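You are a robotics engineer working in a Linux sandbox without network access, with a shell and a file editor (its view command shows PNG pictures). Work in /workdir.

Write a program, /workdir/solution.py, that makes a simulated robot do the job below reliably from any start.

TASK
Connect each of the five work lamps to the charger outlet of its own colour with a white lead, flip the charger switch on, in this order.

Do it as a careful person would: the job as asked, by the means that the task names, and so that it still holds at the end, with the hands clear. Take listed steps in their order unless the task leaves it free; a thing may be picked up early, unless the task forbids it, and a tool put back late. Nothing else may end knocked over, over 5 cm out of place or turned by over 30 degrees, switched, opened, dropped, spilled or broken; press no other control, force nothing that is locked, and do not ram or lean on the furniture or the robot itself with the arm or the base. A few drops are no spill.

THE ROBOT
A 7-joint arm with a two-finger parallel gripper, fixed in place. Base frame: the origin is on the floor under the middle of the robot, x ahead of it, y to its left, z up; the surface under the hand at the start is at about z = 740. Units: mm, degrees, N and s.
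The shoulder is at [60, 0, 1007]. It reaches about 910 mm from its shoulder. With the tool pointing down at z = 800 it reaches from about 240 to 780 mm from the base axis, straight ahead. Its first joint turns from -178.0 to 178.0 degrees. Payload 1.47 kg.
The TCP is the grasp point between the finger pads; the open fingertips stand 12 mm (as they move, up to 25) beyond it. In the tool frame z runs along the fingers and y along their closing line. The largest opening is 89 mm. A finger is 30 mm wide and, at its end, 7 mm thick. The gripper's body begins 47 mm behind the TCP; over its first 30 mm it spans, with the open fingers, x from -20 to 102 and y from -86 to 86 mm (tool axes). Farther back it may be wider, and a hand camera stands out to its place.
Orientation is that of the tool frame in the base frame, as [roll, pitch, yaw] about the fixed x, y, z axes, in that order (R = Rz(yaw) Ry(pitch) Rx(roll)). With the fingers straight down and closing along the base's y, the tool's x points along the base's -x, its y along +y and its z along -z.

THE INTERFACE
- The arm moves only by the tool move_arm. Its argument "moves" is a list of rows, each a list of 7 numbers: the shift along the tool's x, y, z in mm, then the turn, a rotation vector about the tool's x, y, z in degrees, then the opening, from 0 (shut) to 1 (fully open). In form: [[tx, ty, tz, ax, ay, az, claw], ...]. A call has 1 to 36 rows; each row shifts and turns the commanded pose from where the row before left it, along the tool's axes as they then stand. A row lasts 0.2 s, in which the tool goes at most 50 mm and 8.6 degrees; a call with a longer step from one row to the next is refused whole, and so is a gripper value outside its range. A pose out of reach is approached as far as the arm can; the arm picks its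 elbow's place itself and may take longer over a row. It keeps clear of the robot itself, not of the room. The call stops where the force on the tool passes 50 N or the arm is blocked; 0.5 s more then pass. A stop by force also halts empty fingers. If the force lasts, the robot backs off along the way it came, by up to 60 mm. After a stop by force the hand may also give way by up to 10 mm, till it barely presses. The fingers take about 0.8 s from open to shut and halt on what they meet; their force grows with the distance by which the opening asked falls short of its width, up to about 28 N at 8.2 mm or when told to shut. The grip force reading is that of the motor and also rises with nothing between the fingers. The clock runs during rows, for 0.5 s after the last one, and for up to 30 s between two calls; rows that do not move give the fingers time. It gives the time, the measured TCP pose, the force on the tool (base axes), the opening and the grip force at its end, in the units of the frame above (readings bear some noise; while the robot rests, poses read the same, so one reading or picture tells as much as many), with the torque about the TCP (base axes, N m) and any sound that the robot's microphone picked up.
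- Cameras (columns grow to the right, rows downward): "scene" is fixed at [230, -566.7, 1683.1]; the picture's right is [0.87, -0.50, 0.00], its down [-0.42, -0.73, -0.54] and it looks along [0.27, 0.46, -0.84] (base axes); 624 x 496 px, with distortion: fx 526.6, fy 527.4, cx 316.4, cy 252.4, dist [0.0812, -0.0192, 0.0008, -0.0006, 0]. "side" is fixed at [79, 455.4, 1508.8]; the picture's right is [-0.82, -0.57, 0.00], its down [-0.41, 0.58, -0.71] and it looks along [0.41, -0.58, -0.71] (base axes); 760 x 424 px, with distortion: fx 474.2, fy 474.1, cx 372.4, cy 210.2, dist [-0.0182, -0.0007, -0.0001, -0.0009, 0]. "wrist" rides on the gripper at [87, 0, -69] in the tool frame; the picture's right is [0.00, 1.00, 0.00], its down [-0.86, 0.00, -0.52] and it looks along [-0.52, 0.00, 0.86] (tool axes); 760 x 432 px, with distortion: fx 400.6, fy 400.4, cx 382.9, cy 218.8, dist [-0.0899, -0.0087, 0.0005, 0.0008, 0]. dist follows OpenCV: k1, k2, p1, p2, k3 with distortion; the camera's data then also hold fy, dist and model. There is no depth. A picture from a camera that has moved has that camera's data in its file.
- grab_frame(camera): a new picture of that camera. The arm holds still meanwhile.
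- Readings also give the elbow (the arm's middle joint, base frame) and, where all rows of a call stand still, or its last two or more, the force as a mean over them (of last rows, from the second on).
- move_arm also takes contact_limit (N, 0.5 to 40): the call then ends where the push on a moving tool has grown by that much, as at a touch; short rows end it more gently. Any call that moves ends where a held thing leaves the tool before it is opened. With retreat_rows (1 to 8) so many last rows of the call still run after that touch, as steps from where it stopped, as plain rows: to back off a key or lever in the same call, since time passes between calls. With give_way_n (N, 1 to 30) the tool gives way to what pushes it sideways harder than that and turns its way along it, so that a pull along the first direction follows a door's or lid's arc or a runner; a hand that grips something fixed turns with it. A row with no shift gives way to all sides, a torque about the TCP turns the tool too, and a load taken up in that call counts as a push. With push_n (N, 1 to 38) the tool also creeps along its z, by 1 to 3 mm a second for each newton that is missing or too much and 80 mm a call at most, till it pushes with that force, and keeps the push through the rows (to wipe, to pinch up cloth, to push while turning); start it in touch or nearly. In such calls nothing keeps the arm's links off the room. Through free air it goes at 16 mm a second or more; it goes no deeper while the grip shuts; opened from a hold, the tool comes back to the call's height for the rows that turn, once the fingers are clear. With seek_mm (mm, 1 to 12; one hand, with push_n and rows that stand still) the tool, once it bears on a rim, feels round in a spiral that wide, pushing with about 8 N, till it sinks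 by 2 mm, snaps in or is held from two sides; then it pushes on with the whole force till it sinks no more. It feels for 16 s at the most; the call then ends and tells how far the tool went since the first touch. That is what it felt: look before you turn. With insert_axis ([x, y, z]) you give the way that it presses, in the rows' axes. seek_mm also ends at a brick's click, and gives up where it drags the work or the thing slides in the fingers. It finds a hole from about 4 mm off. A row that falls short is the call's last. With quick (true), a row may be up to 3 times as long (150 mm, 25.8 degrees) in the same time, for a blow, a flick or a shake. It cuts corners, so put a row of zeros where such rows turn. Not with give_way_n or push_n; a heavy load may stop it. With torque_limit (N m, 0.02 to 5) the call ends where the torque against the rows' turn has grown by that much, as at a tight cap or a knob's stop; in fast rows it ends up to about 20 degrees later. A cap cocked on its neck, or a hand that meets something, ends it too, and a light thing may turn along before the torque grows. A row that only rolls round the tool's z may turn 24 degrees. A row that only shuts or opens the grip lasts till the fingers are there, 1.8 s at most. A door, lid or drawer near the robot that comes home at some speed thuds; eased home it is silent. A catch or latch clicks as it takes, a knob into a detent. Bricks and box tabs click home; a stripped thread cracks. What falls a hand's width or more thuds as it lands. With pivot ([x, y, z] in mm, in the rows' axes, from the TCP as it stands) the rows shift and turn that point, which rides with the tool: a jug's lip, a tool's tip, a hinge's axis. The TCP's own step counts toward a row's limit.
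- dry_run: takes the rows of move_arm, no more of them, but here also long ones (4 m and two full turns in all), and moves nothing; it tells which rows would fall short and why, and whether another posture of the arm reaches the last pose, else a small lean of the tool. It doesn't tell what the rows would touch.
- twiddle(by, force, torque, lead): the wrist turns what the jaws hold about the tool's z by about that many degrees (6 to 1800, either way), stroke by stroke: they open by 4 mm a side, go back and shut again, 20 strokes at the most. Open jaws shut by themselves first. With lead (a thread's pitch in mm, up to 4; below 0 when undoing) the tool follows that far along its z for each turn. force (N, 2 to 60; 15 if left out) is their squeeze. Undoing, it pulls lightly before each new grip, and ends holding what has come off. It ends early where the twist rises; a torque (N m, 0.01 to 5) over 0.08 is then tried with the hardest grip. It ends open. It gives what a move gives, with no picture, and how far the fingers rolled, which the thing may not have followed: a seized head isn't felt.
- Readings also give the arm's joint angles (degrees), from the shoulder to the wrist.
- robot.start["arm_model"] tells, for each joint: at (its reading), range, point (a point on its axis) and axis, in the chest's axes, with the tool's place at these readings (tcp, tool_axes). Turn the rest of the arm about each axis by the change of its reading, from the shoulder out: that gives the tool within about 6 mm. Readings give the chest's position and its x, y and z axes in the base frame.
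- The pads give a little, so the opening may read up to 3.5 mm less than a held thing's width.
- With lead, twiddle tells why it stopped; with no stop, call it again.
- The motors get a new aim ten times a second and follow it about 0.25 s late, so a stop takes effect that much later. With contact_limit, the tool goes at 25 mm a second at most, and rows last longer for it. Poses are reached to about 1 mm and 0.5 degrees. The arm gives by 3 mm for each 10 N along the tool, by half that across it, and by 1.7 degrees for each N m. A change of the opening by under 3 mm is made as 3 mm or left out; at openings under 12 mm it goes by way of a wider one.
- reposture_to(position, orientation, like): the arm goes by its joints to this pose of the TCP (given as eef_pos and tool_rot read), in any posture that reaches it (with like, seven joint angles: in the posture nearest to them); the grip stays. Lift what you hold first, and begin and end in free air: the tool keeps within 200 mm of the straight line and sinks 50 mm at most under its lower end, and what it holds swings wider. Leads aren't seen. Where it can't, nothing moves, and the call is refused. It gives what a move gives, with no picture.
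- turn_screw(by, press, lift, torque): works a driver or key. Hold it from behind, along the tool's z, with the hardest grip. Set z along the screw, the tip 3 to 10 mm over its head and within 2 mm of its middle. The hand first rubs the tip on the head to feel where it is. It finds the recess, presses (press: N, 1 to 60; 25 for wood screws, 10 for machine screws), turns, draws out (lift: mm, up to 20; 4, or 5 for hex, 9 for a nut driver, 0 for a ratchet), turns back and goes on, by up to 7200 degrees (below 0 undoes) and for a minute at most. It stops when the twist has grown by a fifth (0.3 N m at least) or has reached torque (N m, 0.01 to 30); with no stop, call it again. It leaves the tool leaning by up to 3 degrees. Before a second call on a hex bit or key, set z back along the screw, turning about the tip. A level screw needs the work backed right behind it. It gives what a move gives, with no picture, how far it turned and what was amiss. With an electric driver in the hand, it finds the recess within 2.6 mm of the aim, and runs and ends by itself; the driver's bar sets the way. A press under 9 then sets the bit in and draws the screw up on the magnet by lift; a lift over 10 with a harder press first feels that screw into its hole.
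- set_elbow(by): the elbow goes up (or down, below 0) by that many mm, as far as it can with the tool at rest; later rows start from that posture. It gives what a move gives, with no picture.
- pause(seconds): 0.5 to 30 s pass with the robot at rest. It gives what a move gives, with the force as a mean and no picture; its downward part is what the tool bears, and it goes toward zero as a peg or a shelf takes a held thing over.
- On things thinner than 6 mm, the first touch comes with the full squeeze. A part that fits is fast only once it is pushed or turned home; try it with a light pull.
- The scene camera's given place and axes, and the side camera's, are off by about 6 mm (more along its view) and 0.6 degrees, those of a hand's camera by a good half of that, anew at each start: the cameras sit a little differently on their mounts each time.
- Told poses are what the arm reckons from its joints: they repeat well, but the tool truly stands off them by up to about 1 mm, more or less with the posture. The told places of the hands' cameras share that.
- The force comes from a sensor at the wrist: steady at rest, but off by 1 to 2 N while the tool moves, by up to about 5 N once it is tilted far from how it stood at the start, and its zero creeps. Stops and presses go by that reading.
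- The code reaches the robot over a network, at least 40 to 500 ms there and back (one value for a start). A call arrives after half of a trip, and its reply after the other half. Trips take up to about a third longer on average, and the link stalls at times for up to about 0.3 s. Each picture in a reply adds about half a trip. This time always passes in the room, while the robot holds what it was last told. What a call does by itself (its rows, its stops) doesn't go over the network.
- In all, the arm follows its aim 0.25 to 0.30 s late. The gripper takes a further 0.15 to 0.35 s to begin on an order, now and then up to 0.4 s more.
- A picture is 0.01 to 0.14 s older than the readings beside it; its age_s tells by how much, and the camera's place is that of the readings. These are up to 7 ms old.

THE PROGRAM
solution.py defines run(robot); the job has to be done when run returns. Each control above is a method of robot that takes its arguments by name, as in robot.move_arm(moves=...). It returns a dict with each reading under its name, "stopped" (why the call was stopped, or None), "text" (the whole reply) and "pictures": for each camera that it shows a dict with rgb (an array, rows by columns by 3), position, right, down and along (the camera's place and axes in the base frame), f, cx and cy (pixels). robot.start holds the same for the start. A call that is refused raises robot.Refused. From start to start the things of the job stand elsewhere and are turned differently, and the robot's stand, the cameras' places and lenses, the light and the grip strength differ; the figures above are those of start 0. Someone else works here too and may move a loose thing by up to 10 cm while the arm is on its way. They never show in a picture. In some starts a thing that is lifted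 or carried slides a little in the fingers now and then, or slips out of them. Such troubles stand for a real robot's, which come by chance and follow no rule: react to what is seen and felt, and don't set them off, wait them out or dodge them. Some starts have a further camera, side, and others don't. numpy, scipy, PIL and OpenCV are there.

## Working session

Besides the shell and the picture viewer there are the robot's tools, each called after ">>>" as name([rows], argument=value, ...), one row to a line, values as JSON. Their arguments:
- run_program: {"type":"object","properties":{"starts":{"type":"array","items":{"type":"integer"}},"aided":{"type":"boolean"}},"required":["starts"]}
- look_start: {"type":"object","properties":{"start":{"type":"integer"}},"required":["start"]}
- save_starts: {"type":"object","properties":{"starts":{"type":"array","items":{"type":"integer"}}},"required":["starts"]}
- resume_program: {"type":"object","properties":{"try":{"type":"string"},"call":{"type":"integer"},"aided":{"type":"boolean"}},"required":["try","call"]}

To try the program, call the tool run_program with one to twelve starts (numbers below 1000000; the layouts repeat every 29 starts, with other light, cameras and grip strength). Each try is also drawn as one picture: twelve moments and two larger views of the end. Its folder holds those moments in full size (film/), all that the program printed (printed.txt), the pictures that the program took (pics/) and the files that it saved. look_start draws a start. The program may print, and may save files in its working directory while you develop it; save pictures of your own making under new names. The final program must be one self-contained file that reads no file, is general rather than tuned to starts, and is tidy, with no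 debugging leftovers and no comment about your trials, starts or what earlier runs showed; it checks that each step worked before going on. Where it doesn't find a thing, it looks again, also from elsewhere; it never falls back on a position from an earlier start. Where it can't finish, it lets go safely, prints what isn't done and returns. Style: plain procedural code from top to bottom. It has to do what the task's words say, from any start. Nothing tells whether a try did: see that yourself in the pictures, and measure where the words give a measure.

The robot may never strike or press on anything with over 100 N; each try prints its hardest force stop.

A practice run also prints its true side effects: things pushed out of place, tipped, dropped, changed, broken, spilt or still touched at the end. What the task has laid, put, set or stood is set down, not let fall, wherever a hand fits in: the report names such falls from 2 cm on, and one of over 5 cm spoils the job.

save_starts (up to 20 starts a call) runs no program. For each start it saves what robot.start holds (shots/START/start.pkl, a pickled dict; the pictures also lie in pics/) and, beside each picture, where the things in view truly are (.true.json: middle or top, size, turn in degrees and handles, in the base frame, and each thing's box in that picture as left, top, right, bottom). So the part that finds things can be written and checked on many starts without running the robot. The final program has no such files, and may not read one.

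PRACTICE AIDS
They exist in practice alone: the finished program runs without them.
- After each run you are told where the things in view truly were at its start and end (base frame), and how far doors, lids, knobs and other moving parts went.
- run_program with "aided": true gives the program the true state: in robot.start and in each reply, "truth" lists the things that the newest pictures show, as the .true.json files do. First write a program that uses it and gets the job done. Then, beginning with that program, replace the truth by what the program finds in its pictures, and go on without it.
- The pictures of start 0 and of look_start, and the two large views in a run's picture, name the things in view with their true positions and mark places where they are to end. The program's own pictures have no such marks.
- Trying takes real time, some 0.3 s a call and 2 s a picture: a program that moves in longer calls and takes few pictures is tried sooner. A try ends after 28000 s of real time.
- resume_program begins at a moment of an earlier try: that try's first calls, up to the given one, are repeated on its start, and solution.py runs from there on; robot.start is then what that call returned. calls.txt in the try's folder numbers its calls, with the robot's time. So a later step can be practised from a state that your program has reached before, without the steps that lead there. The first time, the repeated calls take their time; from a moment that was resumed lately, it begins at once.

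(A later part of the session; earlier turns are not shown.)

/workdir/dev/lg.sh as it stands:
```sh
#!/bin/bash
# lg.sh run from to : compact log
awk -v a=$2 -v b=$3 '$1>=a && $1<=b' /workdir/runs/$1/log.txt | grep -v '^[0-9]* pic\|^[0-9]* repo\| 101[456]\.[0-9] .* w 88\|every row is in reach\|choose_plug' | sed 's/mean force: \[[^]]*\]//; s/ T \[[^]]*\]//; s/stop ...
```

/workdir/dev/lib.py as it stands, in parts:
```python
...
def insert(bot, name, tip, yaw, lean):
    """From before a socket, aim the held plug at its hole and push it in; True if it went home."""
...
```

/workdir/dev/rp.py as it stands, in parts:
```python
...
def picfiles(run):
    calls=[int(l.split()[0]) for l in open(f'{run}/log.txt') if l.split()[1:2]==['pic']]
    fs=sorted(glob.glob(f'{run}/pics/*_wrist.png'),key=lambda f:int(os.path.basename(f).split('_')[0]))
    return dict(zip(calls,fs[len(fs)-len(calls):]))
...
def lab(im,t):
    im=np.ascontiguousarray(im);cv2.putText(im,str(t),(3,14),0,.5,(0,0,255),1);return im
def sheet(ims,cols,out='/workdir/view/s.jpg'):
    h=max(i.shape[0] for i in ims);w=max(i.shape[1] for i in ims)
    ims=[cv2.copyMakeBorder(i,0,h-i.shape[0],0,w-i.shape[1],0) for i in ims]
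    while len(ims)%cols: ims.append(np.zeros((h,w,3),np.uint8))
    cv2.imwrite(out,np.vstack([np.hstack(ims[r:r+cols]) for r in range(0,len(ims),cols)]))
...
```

```bash
cd /workdir; sed -n 310,610p dev/p6_job.py
```

```text
            clear_slot(bot, free[column])
            return_lamp(bot, astray[row], free[column])
            bot.lamp_moves += 1


# ---------------------------------------------------------------- plugging in

def socket_poses(socket):
    """The hand's rough poses at a socket: with the wrist wound either way round, as far as it can be there."""
    poses = [np.r_[beside(socket, -20), socket.heading + side] for side in (180, -180)]
    return [pose for pose in poses if overwind(pose) < 21 and wrist_can(pose)]


def wrist_plans(bot, plug, socket):
    """The ways (effort, yaw at the plug, yaw at the socket) in which the wrist can take a plug to a socket."""
    plans = []
    if hand_is_clear(bot, [plug_grip(plug, plug.heading + 180)], PLUG_OPENING):
        for end, extra in itertools.product(socket_poses(socket), (-360, 0, 360)):
            turn = wrap(socket.heading - plug.heading) + extra
            grip = plug_grip(plug, end[3] - turn)
            if abs(turn) < 215 and within_reach(grip):
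                plans.append((abs(turn) + overwind(grip) + 2 * overwind(end), grip[3], end[3]))
    return sorted(plans)


def cover(plugs, line):
    """About how many of the plugs a cable along a line would cover."""
    return np.exp(-(distance_to([plug.at for plug in plugs], line) / 35) ** 2).sum()


def crossings(lead, line):
    """About how often a cable along a line would cross a loose lead."""
    return np.exp(-(distance_to(lead.plugs[0].cable, line) / 20) ** 2).sum() * CABLE_STEP / 35


def connected_course(sockets):
    """Roughly where a connected lead lies: straight out from both sockets, then in a V."""
    middle = placed((sockets[0].at + sockets[1].at) / 2, sockets[0].heading)
    depth = 75 + np.sqrt(max((CABLE_LENGTH / 2 - 40) ** 2 - np.sum((sockets[0].at - middle.at) ** 2), 0))
    return [*beside(sockets[0], (0, -75)), beside(middle, -depth), *beside(sockets[1], (-75, 0))]


def best_start(bot, lead, colour, leads):
    """How a lead is best begun for a colour: its plug and socket, the effort, and the harm to each of the leads."""
    ways = []
    for (first, second), kind in itertools.product(((0, 1), (1, 0)), ("lamp", "outlet")):
        plugs = lead.plugs[first], lead.plugs[second]
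        sockets = socket_place(bot, (colour, kind)), socket_place(bot, other_end((colour, kind)))
        trips = [[beside(plug, 0), *beside(socket, (-75, 0))] for plug, socket in zip(plugs, sockets)]
        turns = [wrap(socket.heading - plug.heading) for plug, socket in zip(plugs, sockets)]
        lengths = [np.linalg.norm(plug.at - socket.at) for plug, socket in zip(plugs, sockets)]
        covered = [not plug_is_free(bot.plan, plug) for plug in plugs]
        awkward = [not wrist_plans(bot, plug, socket) for plug, socket in zip(plugs, sockets)]
        turning = lead.turning * (second - first) + turns[1] - turns[0]
        looped = abs(turning + 180 * np.sign(offsets(sockets[0], sockets[1].at)[1])) > 180
        effort = ((1.3 * lengths[0] + lengths[1]) / 500) ** 2 + 1.6 * looped + 0.3 * bot.setbacks.count((colour, kind))
        effort += 0.9 * (covered[0] or awkward[0]) + 0.4 * covered[1] + 0.7 * awkward[1]
        effort += 0.8 * cover(plugs[1:], trips[0]) + 0.5 * (len(socket_poses(sockets[1])) < 2)
        course = connected_course(sockets)
        harms = [1.3 * cover(other.plugs, course) + 0.6 * crossings(other, course)
                 + 0.5 * sum(cover(other.plugs, trip) for trip in trips) for other in leads]
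        ways.append(SimpleNamespace(plug=plugs[0], socket=(colour, kind), effort=effort, harms=harms))
    return min(ways, key=lambda way: way.effort)


def choose_plug(bot, leads):
    """The loose plug to move next and its socket.

    A begun lead comes first. Else leads get their colours and their order so that cables stay off loose plugs.
    """
    for lead in leads:
        if lead.socket:
            return lead.plugs[0], other_end(lead.socket)
    begun = [colour for colour, _ in bot.plugged]
    colours = [colour for colour in bot.lamps if colour not in begun]
    starts = [[best_start(bot, lead, colour, leads) for colour in colours] for lead in leads]
    count = min(len(leads), len(colours))
    if not count:
        return None, None

    def cost(scheme):
        order = scheme[0]
        return sum(starts[lead][colour].effort + sum(starts[lead][colour].harms[later] for later in order[index + 1:])
                   for index, (lead, colour) in enumerate(zip(*scheme)))

    schemes = itertools.product(*(itertools.permutations(range(len(things)), count) for things in (leads, colours)))
    order, chosen = min(schemes, key=cost)
    start = starts[order[0]][chosen[0]]
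    return start.plug, start.socket


def plug_pose(socket, gap, tip, yaw, lean, tilt=0.0):
    """The pose that holds a plug before a socket, with this gap between its tip and the face."""
    return pose_with(beside(socket, -gap, 0, SOCKET_HEIGHT), tip, yaw, tilt, lean)


def tip_is_caught(bot):
    """Whether the tip of the held plug sits in a hole, so that it can't be eased back and down."""
    start, inwards = bot.aim, unit(bot.charger.heading)
    push = max(-inwards @ bot.reply["force"][:2], 0.0)
    eased = start - np.r_[(2 + 0.35 * push) * inwards, 0, 0, 0, 0]
    move(bot, eased)
    free = bot.reply["force"][2]
    move(bot, raised(eased, -4))
    caught = bot.reply["force"][2] - free > 2
    move(bot, start)
    return caught


def push_home(bot, hole, pitch, yaw, lean):
    """Get a plug home that has met the socket's face or hole without a snap; False if it doesn't go in.

    Beside the hole it feels its way in. Stuck in the hole it is let go, taken squarely and pushed harder.
    """
    if not tip_is_caught(bot):
        reply = bot.robot.move_arm(moves=[[0] * 7] * 5, push_n=24, seek_mm=5, insert_axis=plug_axis(pitch).tolist())
        keep_reply(bot, reply, bot.aim)
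        bot.aim = present_pose(bot)
        if not bot.snapped and not tip_is_caught(bot):
            move(bot, bot.aim - np.r_[30 * unit(hole.heading), 0, 0, 0, 0], step=10.0)
            return False
    for force in (32, 36, 40):
        if bot.snapped or not holds_plug(bot):
            break
        set_opening(bot, PLUG_OPENING)
        move(bot, plug_pose(hole, -5, HELD_TIP, yaw, lean), step=10.0)
        if set_opening(bot, 0.0) > 8:
            move(bot, plug_pose(hole, -34, HELD_TIP, yaw, lean), contact_limit=force, step=2.0)
    return bot.snapped or holds_plug(bot)


def insert(bot, name, tip, yaw, lean):
    """From before a socket, aim the held plug at its hole and push it in; True if it went home."""
    socket = socket_place(bot, name)
    for gap, side in ((17, 0), (12, 0), (26, 0), (20, 5), (20, -5)):
        guess = placed(beside(socket, 0, side), socket.heading)
        if not move(bot, plug_pose(guess, gap, tip, yaw, lean), contact_limit=7) or not holds_plug(bot):
            return False
        view = look(bot)
        tint = chroma(view, name[0])
        hole = find_hole(view, tint, guess)
        if hole:
            break
    tries = bot.setbacks.count(name)
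    if not hole and not tries:
        return False
    hole = hole or socket
    tip, pitch = (tip, 0.0) if tries % 3 == 2 else measure_held_plug(view, tint, present_pose(bot), tip)
    tilt = -min(pitch, 30)
    backed = placed(beside(hole, -offsets(bot.charger, hole.at)[0]), hole.heading)
    move(bot, plug_pose(hole, 8, tip, yaw, lean, tilt), plug_pose(hole, 2, tip, yaw, lean, tilt), step=10.0)
    bot.snapped = False
    move(bot, plug_pose(backed, -22, tip, yaw, lean, tilt), contact_limit=22, step=4.0)
    return bot.snapped or (holds_plug(bot) and push_home(bot, backed, pitch, yaw, lean))


def plug_in(bot, plug, name):
    """Take a plug to the named socket; True if it went home. If not, it's left lying better for a new grip.

    A plug with a cable close by is moved first; at every other try it is taken where it lies, by its upper half.
    """
    socket, tries = socket_place(bot, name), bot.setbacks.count(name)
    plan = look_over(bot, plug.at)
    found = find_again(bot, plan, plug)
    if found is None and not tries:
        return False
    free = found and plug_is_free(plan, found)
    plans = wrist_plans(bot, found, socket) if free or (found and tries % 2 and heading_is_sure(plan, found)) else []
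    if not plans:
        lay_better(bot, plug, tries, plan)
        return False

    _, yaw, final = plans[0]
    if not hover(bot, plug_grip(found, yaw)):
        lay_better(bot, plug, tries)
        return False
    close = find_again(bot, map_round([look(bot)], found.at), found) or (tries and found)
    if not close:
        return False
    grip = raised(plug_grip(close, yaw + wrap(close.heading - found.heading)), 0 if free else OVER_CABLES)
    for lean in -np.sign(socket.at[1]) * np.array([0.0, 8.0, 15.0, 22.0, 28.0]):
        before, beyond = (plug_pose(socket, gap, HELD_TIP, final, lean) for gap in (50, -24))
        if can_reach(bot, grip, *carry_way(bot, grip, before), before, beyond):
            break
    else:
        lay_better(bot, plug, tries)
        return False

    width = take(bot, grip, PLUG_OPENING)
    if not 9.5 < width < (18 if free else 13.5):
        let_go(bot)
        if width or tries:
            draw_out(bot, plug)
        return False
    pose = present_pose(bot)
    tip = (beside(close, PLUG_TIP, 0, max(width / 2, PLUG_HEIGHT)) - pose[:3]) @ tool_axes(pose) * (1, 0, 1)
    before, near = (plug_pose(socket, gap, tip, final, lean) for gap in (50, 35))
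    carried = move(bot, *carry_way(bot, grip, before), near, contact_limit=7, step=25.0)
    if carried and insert(bot, name, tip, final, lean):
        let_go(bot)
        return True
    lay_down(bot, plug, final)
    return False


def connect_lamps(bot):
    """Move plug after plug, looking anew before each, till every lamp is joined to its outlet.

    Where no lead can be made out, look wider, and then move apart what looks like plugs.
    """
    blind = 0
    for _ in range(MOST_ROUNDS):
        views = survey(bot, wider=blind % 2 == 1)
        in_place = [lamp_in_place(views, colour, lamp) for colour, lamp in bot.lamps.items()]
        if sum(in_place) < len(HUES) or blind == 2:
            arrange_lamps(bot)
            views = survey(bot)
        bot.plugged = [socket for socket in sorted(bot.pushed)
                       if socket[0] in bot.lamps and plug_seen_in(views, socket_place(bot, socket))]
        if len(bot.plugged) == 2 * len(HUES) or blind > 8:
            return
        plug, socket = choose_plug(bot, find_leads(bot, views))
        blind = blind + 1 if plug is None else 0
        likely = [plug for plug in bot.plugs if plug.score > 0.48]
        if plug is not None and plug_in(bot, plug, socket):
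            bot.pushed.add(socket)
        elif plug is not None:
            bot.setbacks.append(socket)
        elif blind > 1 and likely:
            lay_better(bot, likely[blind // 2 % len(likely)], blind)


# ---------------------------------------------------------------- the switch

def switch_is_on(bot):
    """Whether the switch's dark knob has gone over and the pilot light, dark while off, is lit."""
    view = look_down(bot, [beside(bot.charger, SWITCH[0] - 10, SWITCH[1] - 7)], 330.0)[0]
    lefts = SWITCH[1] + np.arange(-26.0, 12.1, 0.5)
    flanks = sample(view, view.brightness, beside(bot.charger, SWITCH[0] + np.c_[[-7, 7]], lefts, 86)).min(axis=0)
    knob = lefts[flanks <= (flanks.min() + flanks.max()) / 2].mean()
    light = placed(beside(bot.charger, *PILOT_LIGHT), bot.charger.heading)
    pilot = sample(view, view.brightness, patch(light, (-4, 4), (-4, 3), CHARGER_HEIGHT))
    return knob < SWITCH[1] - 9 and np.percentile(pilot, 5) > 0.75 * np.median(pilot)


def switch_on(bot):
    """Slide the switch over with the edge of the shut fingers."""
    for force in (16, 28, 40):
        start, end = (pose_with(beside(bot.charger, SWITCH[0], SWITCH[1] + left, CHARGER_HEIGHT + 8), (0, 0, FINGERTIP),
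                                bot.charger.heading + 90, 0.0, -25.0) for left in (33, -4))
        take_posture(bot, raised(start, SAFE_HEIGHT - start[2]))
        set_opening(bot, 0.0)
        if move(bot, raised(start, 25)) and move(bot, start, contact_limit=6):
            move(bot, end, contact_limit=force, step=3.0)
            move(bot, start)
        if switch_is_on(bot):
            return True
    return False


# ---------------------------------------------------------------- the job

def do_job(bot):
    """Connect the lamps, then switch on; gives what is left undone, or None."""
    if not locate_charger(bot):
        return "the charger wasn't found."
    arrange_lamps(bot)
    connect_lamps(bot)
    missing = [colour for colour in HUES if not {(colour, "lamp"), (colour, "outlet")} <= set(bot.plugged)]
    if missing:
        return "these lamps aren't connected, so the charger stays off: " + ", ".join(missing)
    if not switch_on(bot):
        return "all lamps are connected, but the charger isn't switched on."
    return None


def run(robot):
    """Do the job. All that is known about the robot and the table is kept in bot."""
    start = robot.start
    axes = Rotation.from_euler("xyz", start["tool_rot"], degrees=True).as_matrix()
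    bot = SimpleNamespace(
        robot=robot, reply=start, opening=FULL_OPENING, camera_error=np.zeros(6),
        camera_offset=start["pictures"]["wrist"]["position"] - np.array(start["eef_pos"]) - axes @ CAMERA_AT,
        charger=None, lamps={}, leads=[], plugs=[], plan=None,
        pushed=set(), plugged=[], snapped=False, setbacks=[], failed_holds=[], lamp_moves=0)
    bot.aim = present_pose(bot)
    try:
        undone = do_job(bot)
    except robot.Refused as refusal:
        undone = f"the robot refused a call ({refusal})"
        if bot.opening == 0:
            move(bot, np.r_[bot.aim[:2], TABLE + FINGERTIP + 3, bot.aim[3:]], contact_limit=4)
            let_go(bot, min(bot.reply["width"] + 10, FULL_OPENING))
    rise(bot)
    print("Not done: " + undone if undone else "Done: all five lamps are connected and the charger is on.")
```

```bash
cd /workdir; ls runs/036_start389924 | head -50; ls runs/036_start389924/film; bash dev/lg.sh 036_start389924 380 500 | cut -c1-200 | head -150
```

```text
bot_002.pkl
bot_004.pkl
bot_006.pkl
bot_008.pkl
bot_010.pkl
bot_012.pkl
bot_014.pkl
bot_016.pkl
bot_018.pkl
bot_020.pkl
bot_022.pkl
bot_024.pkl
bot_026.pkl
bot_028.pkl
bot_043.pkl
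bot_045.pkl
bot_047.pkl
bot_049.pkl
bot_051.pkl
bot_053.pkl
bot_055.pkl
bot_057.pkl
bot_072.pkl
bot_074.pkl
bot_076.pkl
bot_078.pkl
bot_080.pkl
bot_082.pkl
bot_084.pkl
bot_086.pkl
bot_088.pkl
bot_090.pkl
bot_102.pkl
bot_104.pkl
bot_106.pkl
bot_108.pkl
bot_110.pkl
bot_112.pkl
bot_114.pkl
bot_117.pkl
bot_124.pkl
bot_131.pkl
bot_133.pkl
bot_135.pkl
bot_137.pkl
bot_139.pkl
bot_141.pkl
bot_143.pkl
bot_146.pkl
bot_153.pkl
00_0s.png
01_36s.png
02_74s.png
03_115s.png
04_166s.png
05_243s.png
06_322s.png
07_453s.png
08_630s.png
09_777s.png
10_908s.png
11_1040s.png
384 move 8 t804 [ 357.2 -73.6 1015. 0.1 31.1 0.1] F [0.3, 1.1, 0.8] w 88.4 j3 -9 j7 -16 e 1189 
387 find_leads -> [L([<447.7 -306.9 h91.5 s0.96> <514.7 -294.4 h75.0 s0.88>] None t166)]
389 find_again [. <447.7 -306.9 h91.5 s0.96>] -> <447.2 -307.9 h91.5 s0.96>
389 plug_is_free True
391 move 4 t817 [ 447.3 -314.2 831.1 -88.3 -0.3 0. ] F [-0.1, 0.4, 0.3] w 29.6 j3 -2 j7 48 e 1274 
392 find_again [. <447.2 -307.9 h91.5 s0.96>] -> <445.7 -308.9 h91.5 s0.97>
394 move 2 t820 [ 445.5 -315.2 811.6 -88.3 -0.3 0. ] F [-0.3, 0.5, 0.2] w 21.6 j3 -2 j7 48 e 1269 
395 move 3 {'contact_limit': 4} t823 [ 445.9 -315.4 766.2 -88.3 -0.3 0. ] F [0.0, 0.5, 0.7] w 21.6 j3 -3 j7 47 e 1253 
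396 move 2 t825 [ 445.8 -315.4 766.4 -88.3 -0.3 0. ] F [0.2, 0.3, 0.8] w 12.1 j3 -3 j7 47 e 1253 
396 take -> 12.1
397 move 18 {'contact_limit': 7} t836 [ 611.4 -201.3 796. -179.7 0.1 0. ] F [-0.3, 0.7, 0.2] w 12.1 j3 -12 j7 154 e 1218 
398 move 2 {'contact_limit': 7} t838 [ 629.6 -201.3 796.4 -179.7 0.1 0. ] F [-0.7, 0.3, 0.2] w 12.1 j3 -12 j7 154 e 1207 
399 find_hole [. <675.7 -201.4 h0.0>] -> <672.0 -203.0 h0.0>
399 measure_held_plug -> [[-29.4 0. 20.5] 0.0]
400 move 3 t840 [ 640.7 -203.4 796.3 -179.7 0.1 0. ] F [-0.1, 0.7, 0.0] w 12.1 j3 -12 j7 155 e 1199 
401 move 8 {'contact_limit': 22} t842 [ 655.3 -203.3 796.4 -179.9 0.7 0. ] F [-1.3, 0.8, 0.4] w 12.1 j3 -12 j7 156 e 1186 heard: snap | stopped in row 7: limit
401 insert [[orange outlet] [-29.4 -0. 20.5] -180.0 0.0] -> True
402 move 2 t844 [ 655.1 -203.3 796.3 -179.9 -0. -0.2] F [-0.1, 0.7, 0.7] w 21.9 j3 -12 j7 155 e 1188 
403 move 6 t846 [ 651.3 -203.3 955.1 -180. -0. -0.2] F [0.0, 0.5, 0.1] w 21.9 j3 -14 j7 156 e 1227 
403 plug_in [<447.7 -306.9 h91.5 s0.96> [orange outlet]] -> True
407 move 8 t856 [ 527.3 -72.9 1015. 0.1 31.2 0. ] F [0.2, 1.1, 0.6] w 88.7 j3 30 j7 -34 e 1295 
416 find_leads -> [L([<514.1 -295.0 h75.0 s0.88>] ('orange', 'outlet') t-256)]
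418 find_again [. <514.1 -295.0 h75.0 s0.88>] -> <514.1 -295.5 h75.0 s0.87>
418 plug_is_free False
418 find_again [. <514.1 -295.0 h75.0 s0.88>] -> <514.1 -295.5 h75.0 s0.87>
420 move 4 t876 [ 519.6 -275.9 830.7 75. 0.1 0.2] F [-0.2, 0.5, 0.3] w 29.6 j3 2 j7 -106 e 1258 
421 move 2 t877 [ 519.1 -276.4 811.4 75. 0.1 0.2] F [-0.3, 1.0, -0.1] w 21.6 j3 2 j7 -106 e 1253 
422 move 3 {'contact_limit': 4} t880 [ 519.4 -276.2 766. 75.1 0.1 0.2] F [0.3, 0.2, 0.5] w 21.6 j3 2 j7 -105 e 1236 
423 move 2 t882 [ 519.5 -276.2 766.1 75.1 0.1 0.2] F [0.5, 0.4, 0.5] w 12.4 j3 2 j7 -105 e 1236 
423 take -> 12.4
424 move 18 {'contact_limit': 7} t886 [ 508.3 -305.8 812.4 50. 0.6 -0.1] F [2.0, 1.8, -0.3] w 12.1 j3 -3 j7 -86 e 1250 stopped in row 8: limit
425 move 3 {'contact_limit': 4} t889 [ 507.3 -305.7 767.1 50. 0.5 -0. ] F [-0.4, 0.8, 0.1] w 12.1 j3 -3 j7 -86 e 1234 
426 move 2 t891 [ 508.1 -305.6 767.2 50.1 0.5 -0.1] F [1.4, 1.4, 0.1] w 43.5 j3 -2 j7 -86 e 1234 
427 move 7 {'contact_limit': 6} t896 [ 511.4 -301.4 868.6 50.1 0.7 -0. ] F [3.1, 3.2, -2.2] w 43.2 j3 -3 j7 -85 e 1265 stopped in row 4: limit
428 move 3 {'contact_limit': 6} t900 [ 526.8 -285.8 813.7 50. 0.5 -0. ] F [0.3, 0.5, 0.3] w 44.0 j3 -2 j7 -83 e 1248 
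429 move 2 t901 [ 526.6 -285.9 814.8 50. 0.5 -0. ] F [0.1, 0.5, 0.3] w 62.1 j3 -2 j7 -83 e 1249 
430 move 6 {'contact_limit': 6} t908 [ 528.3 -283.7 956.3 50. 0.5 -0.1] F [0.4, 0.6, 0.0] w 62.1 j3 -2 j7 -82 e 1276 
430 lay_down [<514.1 -295.0 h75.0 s0.88> 0.0] -> None
430 lay_better [<514.1 -295.0 h75.0 s0.88> 0 .] -> None
430 plug_in [<514.1 -295.0 h75.0 s0.88> [orange lamp]] -> False
443 lamp_in_place [[. . . . . .] purple <676.8 -297.9 h0.1>] -> False
449 find_lamp [[. . .] <675.7 -113.4 h0.0> red] -> <676.9 71.2 h0.5>
449 find_lamp [[. . .] <675.7 -113.4 h0.0> orange] -> <676.9 -376.4 h-1.2>
449 find_lamp [[. . .] <675.7 -113.4 h0.0> yellow] -> <675.7 230.4 h0.2>
449 find_lamp [[. . .] <675.7 -113.4 h0.0> blue] -> <673.8 150.0 h0.5>
449 find_lamp [[. . .] <675.7 -113.4 h0.0> purple] -> <639.6 -302.0 h4.2>
458 move 8 t952 [ 357. -73.3 1015. -0.1 31.1 0. ] F [0.5, 0.9, 1.0] w 88.7 j3 -17 j7 -6 e 1179 
461 find_leads -> [L([<516.2 -331.5 h-37.5 s0.87>] ('orange', 'outlet') t-138)]
463 find_again [. <516.2 -331.5 h-37.5 s0.87>] -> <516.2 -332.0 h-37.5 s0.86>
463 plug_is_free False
465 move 4 t968 [ 510.9 -328.9 831.6 -217.6 -0.1 0.3] F [0.3, 0.8, 0.3] w 29.6 j3 -16 j7 176 e 1246 
466 find_again [. <516.2 -332.0 h-37.5 s0.86>] -> <514.2 -334.0 h-37.5 s0.85>
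468 move 2 t971 [ 509.3 -330.6 815.3 -217.6 -0.1 0.3] F [0.4, 0.8, 0.3] w 21.6 j3 -16 j7 175 e 1241 
469 move 3 {'contact_limit': 4} t974 [ 509.2 -330.5 770.1 -217.6 -0.1 0.2] F [0.5, 0.7, 0.6] w 21.6 j3 -18 j7 172 e 1224 
470 move 2 t975 [ 509.3 -330.3 770.2 -217.6 -0.1 0.2] F [0.4, 0.6, 0.6] w 12.1 j3 -17 j7 172 e 1224 
470 take -> 12.1
471 move 11 {'contact_limit': 7} t983 [ 612.8 -375.9 800.1 -180. -0.1 0. ] F [0.2, 0.7, 0.3] w 12.1 j3 -11 j7 141 e 1154 
472 move 2 {'contact_limit': 7} t985 [ 630.2 -376.1 800. -180. -0.1 0. ] F [0.1, 0.7, 0.1] w 12.1 j3 -11 j7 142 e 1136 
473 find_hole [. <676.9 -376.4 h0.0>] -> <671.9 -380.0 h0.0>
473 measure_held_plug -> [[-29.7 0. 23.7] 0.0]
474 move 3 t987 [ 639.8 -379.6 799.6 -180. -0. 0. ] F [-0.3, 0.8, -0.2] w 12.1 j3 -10 j7 143 e 1121 
475 move 8 {'contact_limit': 22} t989 [ 656.2 -380.4 799.1 -180. 1.5 -0.3] F [-3.5, 2.4, 2.2] w 12.1 j3 -10 j7 144 e 1081 heard: snap | stopped in row 8: limit
475 insert [[orange lamp] [-29.1 0. 24.2] -180.0 0.0] -> True
476 move 2 t991 [ 656.2 -380.3 799.1 -180. 1.4 -0.3] F [0.1, 0.5, 0.4] w 21.9 j3 -11 j7 144 e 1083 
477 move 6 t993 [ 653.1 -380.6 896. -180. 1.3 -0.3] F [0.2, 1.0, 0.4] w 21.9 j3 -9 j7 146 e 1070 out of reach, approached as far as the arm can: row 4 (row 4: the arm is stretched; short by 20.0 mm an
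477 plug_in [<516.2 -331.5 h-37.5 s0.87> [orange lamp]] -> True
478 move 3 t994 [ 651. -378.7 904.8 -180. 1.4 -0.3] F [-0.1, 0.9, 0.2] w 21.9 j3 -10 j7 146 e 1075 out of reach, approached as far as the arm can: row 1 (row 1: the arm is stretched; short by 20.0 mm 
479 move 3 t995 [ 629.9 -365.2 956. -180. 1.3 -0.3] F [0.0, 0.7, 0.2] w 21.9 j3 -13 j7 144 e 1152 
487 move 5 t1011 [ 357.5 196.6 1015. 0. 31.3 -0.1] F [0.4, 0.4, 0.4] w 88.7 j3 37 j7 24 e 1217 
494 move 2 t1025 [ 729.1 -142.9 954.7 90. -0.2 -25.1] F [0.0, 0.3, 0.6] w 0.0 j3 -27 j7 -120 e 1241 
495 move 4 t1026 [ 728.5 -142.4 863.9 89.9 -0. -25. ] F [0.3, 1.2, 0.2] w 0.0 j3 -20 j7 -126 e 1218 
496 move 2 {'contact_limit': 6} t1028 [ 728.8 -142. 838.4 89.9 -0. -25. ] F [0.4, 0.8, 0.6] w 0.0 j3 -18 j7 -128 e 1209 
497 move 14 {'contact_limit': 16} t1032 [ 729.7 -169.4 838.7 90.2 0.7 -24.8] F [-3.6, 9.9, 2.2] w 0.0 j3 -18 j7 -132 e 1204 heard: click
498 move 2 t1033 [ 728.8 -142.3 838.7 89.9 -0. -25. ] F [0.8, 0.8, 0.5] w 0.0 j3 -19 j7 -128 e 1209 
499 move 4 t1035 [ 728.9 -141.8 954.6 89.8 -0. -25. ] F [0.5, 0.6, 0.2] w 0.0 j3 -27 j7 -120 e 1241 
```

```bash
cd /workdir; cat dev/rp.py dev/maps.py dev/lg.sh dev/dbg.py; ls runs/036_start389924/pics | tail -60 | tr '\n' ' '; ls runs/036_start389924/ | grep map | tr '\n' ' '
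```

```text
import sys;sys.path.insert(0,'/workdir/dev')
from lib import *
import pickle,json,glob,os,re
np.set_printoptions(precision=2,suppress=True,linewidth=170)
def picfiles(run):
    calls=[int(l.split()[0]) for l in open(f'{run}/log.txt') if l.split()[1:2]==['pic']]
    fs=sorted(glob.glob(f'{run}/pics/*_wrist.png'),key=lambda f:int(os.path.basename(f).split('_')[0]))
    return dict(zip(calls,fs[len(fs)-len(calls):]))
def getbot(run,n): return SimpleNamespace(**pickle.load(open(f'{run}/bot_{n:03d}.pkl','rb')))
def getview(run,n,bot=None):
    f=picfiles(run)[n];j=json.load(open(f[:-3]+'json'));p={k:(np.array(v) if isinstance(v,list) else v) for k,v in j.items()}
    p['rgb']=cv2.imread(f)[:,:,::-1].copy();return read_picture(bot or getbot(run,n),p)
def lab(im,t):
    im=np.ascontiguousarray(im);cv2.putText(im,str(t),(3,14),0,.5,(0,0,255),1);return im
def sheet(ims,cols,out='/workdir/view/s.jpg'):
    h=max(i.shape[0] for i in ims);w=max(i.shape[1] for i in ims)
    ims=[cv2.copyMakeBorder(i,0,h-i.shape[0],0,w-i.shape[1],0) for i in ims]
    while len(ims)%cols: ims.append(np.zeros((h,w,3),np.uint8))
    cv2.imwrite(out,np.vstack([np.hstack(ims[r:r+cols]) for r in range(0,len(ims),cols)]))
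def calls(run,key): return [int(l.split()[0]) for l in open(f'{run}/log.txt') if key in l]
from rp import *
r='/workdir/runs/'+sys.argv[1]; a,b=int(sys.argv[2]),int(sys.argv[3])
fs=[f for f in sorted(glob.glob(r+'/map_*.png')) if a<=int(f[-7:-4])<=b]
c=eval(sys.argv[4]) if len(sys.argv)>4 else (0,480,60,-60); sc=float(sys.argv[5]) if len(sys.argv)>5 else .6
sheet([lab(cv2.resize(cv2.imread(f)[c[0]:c[1],c[2]:c[3]],None,fx=sc,fy=sc,interpolation=cv2.INTER_AREA),f[-7:]) for f in fs],int(sys.argv[6]) if len(sys.argv)>6 else 3)
#!/bin/bash
# lg.sh run from to : compact log
awk -v a=$2 -v b=$3 '$1>=a && $1<=b' /workdir/runs/$1/log.txt | grep -v '^[0-9]* pic\|^[0-9]* repo\| 101[456]\.[0-9] .* w 88\|every row is in reach\|choose_plug' | sed 's/mean force: \[[^]]*\]//; s/ T \[[^]]*\]//; s/stops so far: [^|]*//; s/  */ /g; s/; the commanded pose.*//; s/(the readings are.*//' | cut -c1-${4:-210}


# ======== debugging wrapper (dev only)
import pickle, time as _time
np.set_printoptions(precision=1, suppress=True, linewidth=200)
_LOG = open('log.txt', 'w'); _N = [0]; _B = [None]; _K = [0]; _EV = []
def _log(*a):
    print(_N[0], *a, file=_LOG); _LOG.flush()
def _f(x):
    if isinstance(x, SimpleNamespace):
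        if hasattr(x, 'at'): return '<%.1f %.1f h%.1f%s>' % (*x.at, x.heading, ' s%.2f' % x.score if hasattr(x, 'score') else '')
        if hasattr(x, 'turning'): return 'L(%s %s t%.0f)' % (_f(x.plugs), x.socket, x.turning)
        return '.'
    if isinstance(x, (list, tuple)): return '[' + ' '.join(_f(v) for v in x) + ']'
    if isinstance(x, (float, np.floating)): return '%.1f' % x
    return str(x)
def _wrap(name, quiet=None):
    fn = globals()[name]
    def w(*a, **k):
        r = fn(*a, **k)
        if quiet is None or r != quiet: _log('  ', name, '' if name in ('can_reach', 'measure_held_plug', 'take', 'find_hold', 'find_leads') else _f([v for v in a if v is not _B[0] and np.ndim(v if isinstance(v, np.ndarray) else 0) < 2]), '->', _f(r))
        if name in ('plug_in', 'return_lamp', 'switch_on', 'lay_down', 'draw_out'): _EV.append((_N[0], name, a[2] if name == 'plug_in' else a[1:], r))
        return r
    globals()[name] = w
for _n in 'find_charger find_lamp find_leads find_again find_hold take find_hole measure_held_plug tip_is_caught push_home insert plug_in lay_better draw_out lay_down return_lamp lower_into_slot switch_is_on switch_on'.split(): _wrap(_n)
for _n in 'lamp_in_place plug_seen_in can_reach'.split(): _wrap(_n, True)
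_fl = find_leads
def find_leads(bot, views):
    r = _fl(bot, views); plan = bot.plan
    im = cv2.cvtColor(np.uint8(plan.white * 255), cv2.COLOR_GRAY2BGR); im[~plan.seen] = (60, 0, 0)
    im = np.ascontiguousarray(im[::-1, ::-1]); H, W = im.shape[:2]
    px = lambda q: (int(W - 1 - (q[1] - plan.origin[1])), int(H - 1 - (q[0] - plan.origin[0])))
    for p in bot.plugs:
        cv2.arrowedLine(im, px(p.at), px(p.at + 30 * unit(p.heading)), (0, 0, 255), 1, tipLength=.3); cv2.putText(im, '%.2f' % p.score, px(p.at + [9, 0]), 0, .4, (0, 255, 255), 1)
    for l in r: cv2.polylines(im, [np.int32([px(q) for q in l.plugs[0].cable])], False, (255, 128, 0), 1)
    for l in r: cv2.line(im, px(l.plugs[0].at), px(socket_place(bot, l.socket).at if l.socket else l.plugs[1].at), (0, 255, 0), 1)
    cv2.imwrite('map_%03d.png' % _N[0], im[50:, 130:-130])
    return r
_pf = plug_is_free
def plug_is_free(plan, plug):
    r = _pf(plan, plug)
    if plan is not _B[0].plan: _log('   plug_is_free', r)
    return r
_look = look
def look(bot):
    _B[0] = bot; v = _look(bot)
    pickle.dump({k: x for k, x in vars(bot).items() if k not in ('robot', 'plan', 'reply')}, open('bot_%03d.pkl' % _N[0], 'wb'))
    return v
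class _Robot:
    def __init__(s, r): s._r = r; s.start = r.start; s.Refused = r.Refused
    def __getattr__(s, n):
        def call(**k):
            _N[0] += 1
            if _N[0] > 1000: raise SystemExit('too many calls')
            try: r = getattr(s._r, n)(**k)
            except s.Refused as e:
                _log(n, 'REFUSED', e); raise
            if n == 'grab_frame': _log('pic')
            elif n == 'dry_run': _log('dry', r['text'][:110])
            else:
                ex = [l for l in r['text'].split('\n') if l.split(':')[0] not in ('t', 'eef_pos', 'tool_rot', 'force', 'ft_torque', 'width', 'gripper_force', 'joint angles', 'elbow', 'chest position', 'chest axes') and not l.startswith('joints allow')]
                _log(n[:4], len(k.get('moves', ())), {a: b for a, b in k.items() if a in ('contact_limit', 'push_n')} or '', 't%.0f' % r['t'], present_pose(SimpleNamespace(reply=r)), 'F', r['force'], 'T', r['ft_torque'], 'w', r['width'], 'j3', round(r['joint angles'][2]), 'j7', round(r['joint angles'][6]), 'e', round(r['elbow'][2]), ' | '.join(ex).replace("the force on the tool changed by as much as was asked; the commanded pose now lies on the row's line, as far along as the tool got", 'limit'))
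            return r
        return call
MOST_ROUNDS = 26
_run = run
def run(robot):
    t0 = _time.time()
    try: _run(_Robot(robot))
    finally:
        print(' '.join('%d:%s%s' % (n, a[0][0] + a[1][0].upper() if k == 'plug_in' else k[:6], '' if r or r is None else '!') for n, k, a, r in _EV), 'real %.0fs' % (_time.time() - t0), ' '.join('%s%.0f/%.0f' % (c[0], socket_place(_B[0], (c, 'outlet')).at[1], l.at[1]) for c, l in _B[0].lamps.items()))
461_wrist.json 461_wrist.png 464_wrist.json 464_wrist.png 466_wrist.json 466_wrist.png 468_wrist.json 468_wrist.png 470_wrist.json 470_wrist.png 486_wrist.json 486_wrist.png 488_wrist.json 488_wrist.png 490_wrist.json 490_wrist.png 492_wrist.json 492_wrist.png 494_wrist.json 494_wrist.png 496_wrist.json 496_wrist.png 498_wrist.json 498_wrist.png 500_wrist.json 500_wrist.png 502_wrist.json 502_wrist.png 504_wrist.json 504_wrist.png 506_wrist.json 506_wrist.png 508_wrist.json 508_wrist.png 510_wrist.json 510_wrist.png 512_wrist.json 512_wrist.png 514_wrist.json 514_wrist.png 517_wrist.json 517_wrist.png 520_wrist.json 520_wrist.png 527_wrist.json 527_wrist.png 536_wrist.json 536_wrist.png 538_wrist.json 538_wrist.png 540_wrist.json 540_wrist.png 543_wrist.json 543_wrist.png 545_wrist.json 545_wrist.png 547_wrist.json 547_wrist.png 557_wrist.json 557_wrist.png map_024.png map_053.png map_088.png map_112.png map_141.png map_170.png map_200.png map_229.png map_276.png map_305.png map_334.png map_358.png map_387.png map_416.png map_461.png 
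```

```bash
cd /workdir/dev; cat > /tmp/a.py <<'E'
import sys;sys.path.insert(0,'/workdir/dev')
from rp import *
r='/workdir/runs/036_start389924'
pf=picfiles(r)
print([k for k in pf if 380<k<470])
ks=[389,418,419,463]
ks=[k for k in ks if k in pf]
ims=[lab(cv2.imread(pf[k]),k) for k in ks]
sheet(ims,2)
E
python /tmp/a.py
```

```text
[381, 383, 385, 387, 389, 392, 399, 406, 408, 410, 412, 414, 416, 418, 433, 435, 437, 439, 441, 443, 445, 447, 449, 451, 453, 455, 457, 459, 461, 463, 466]
```

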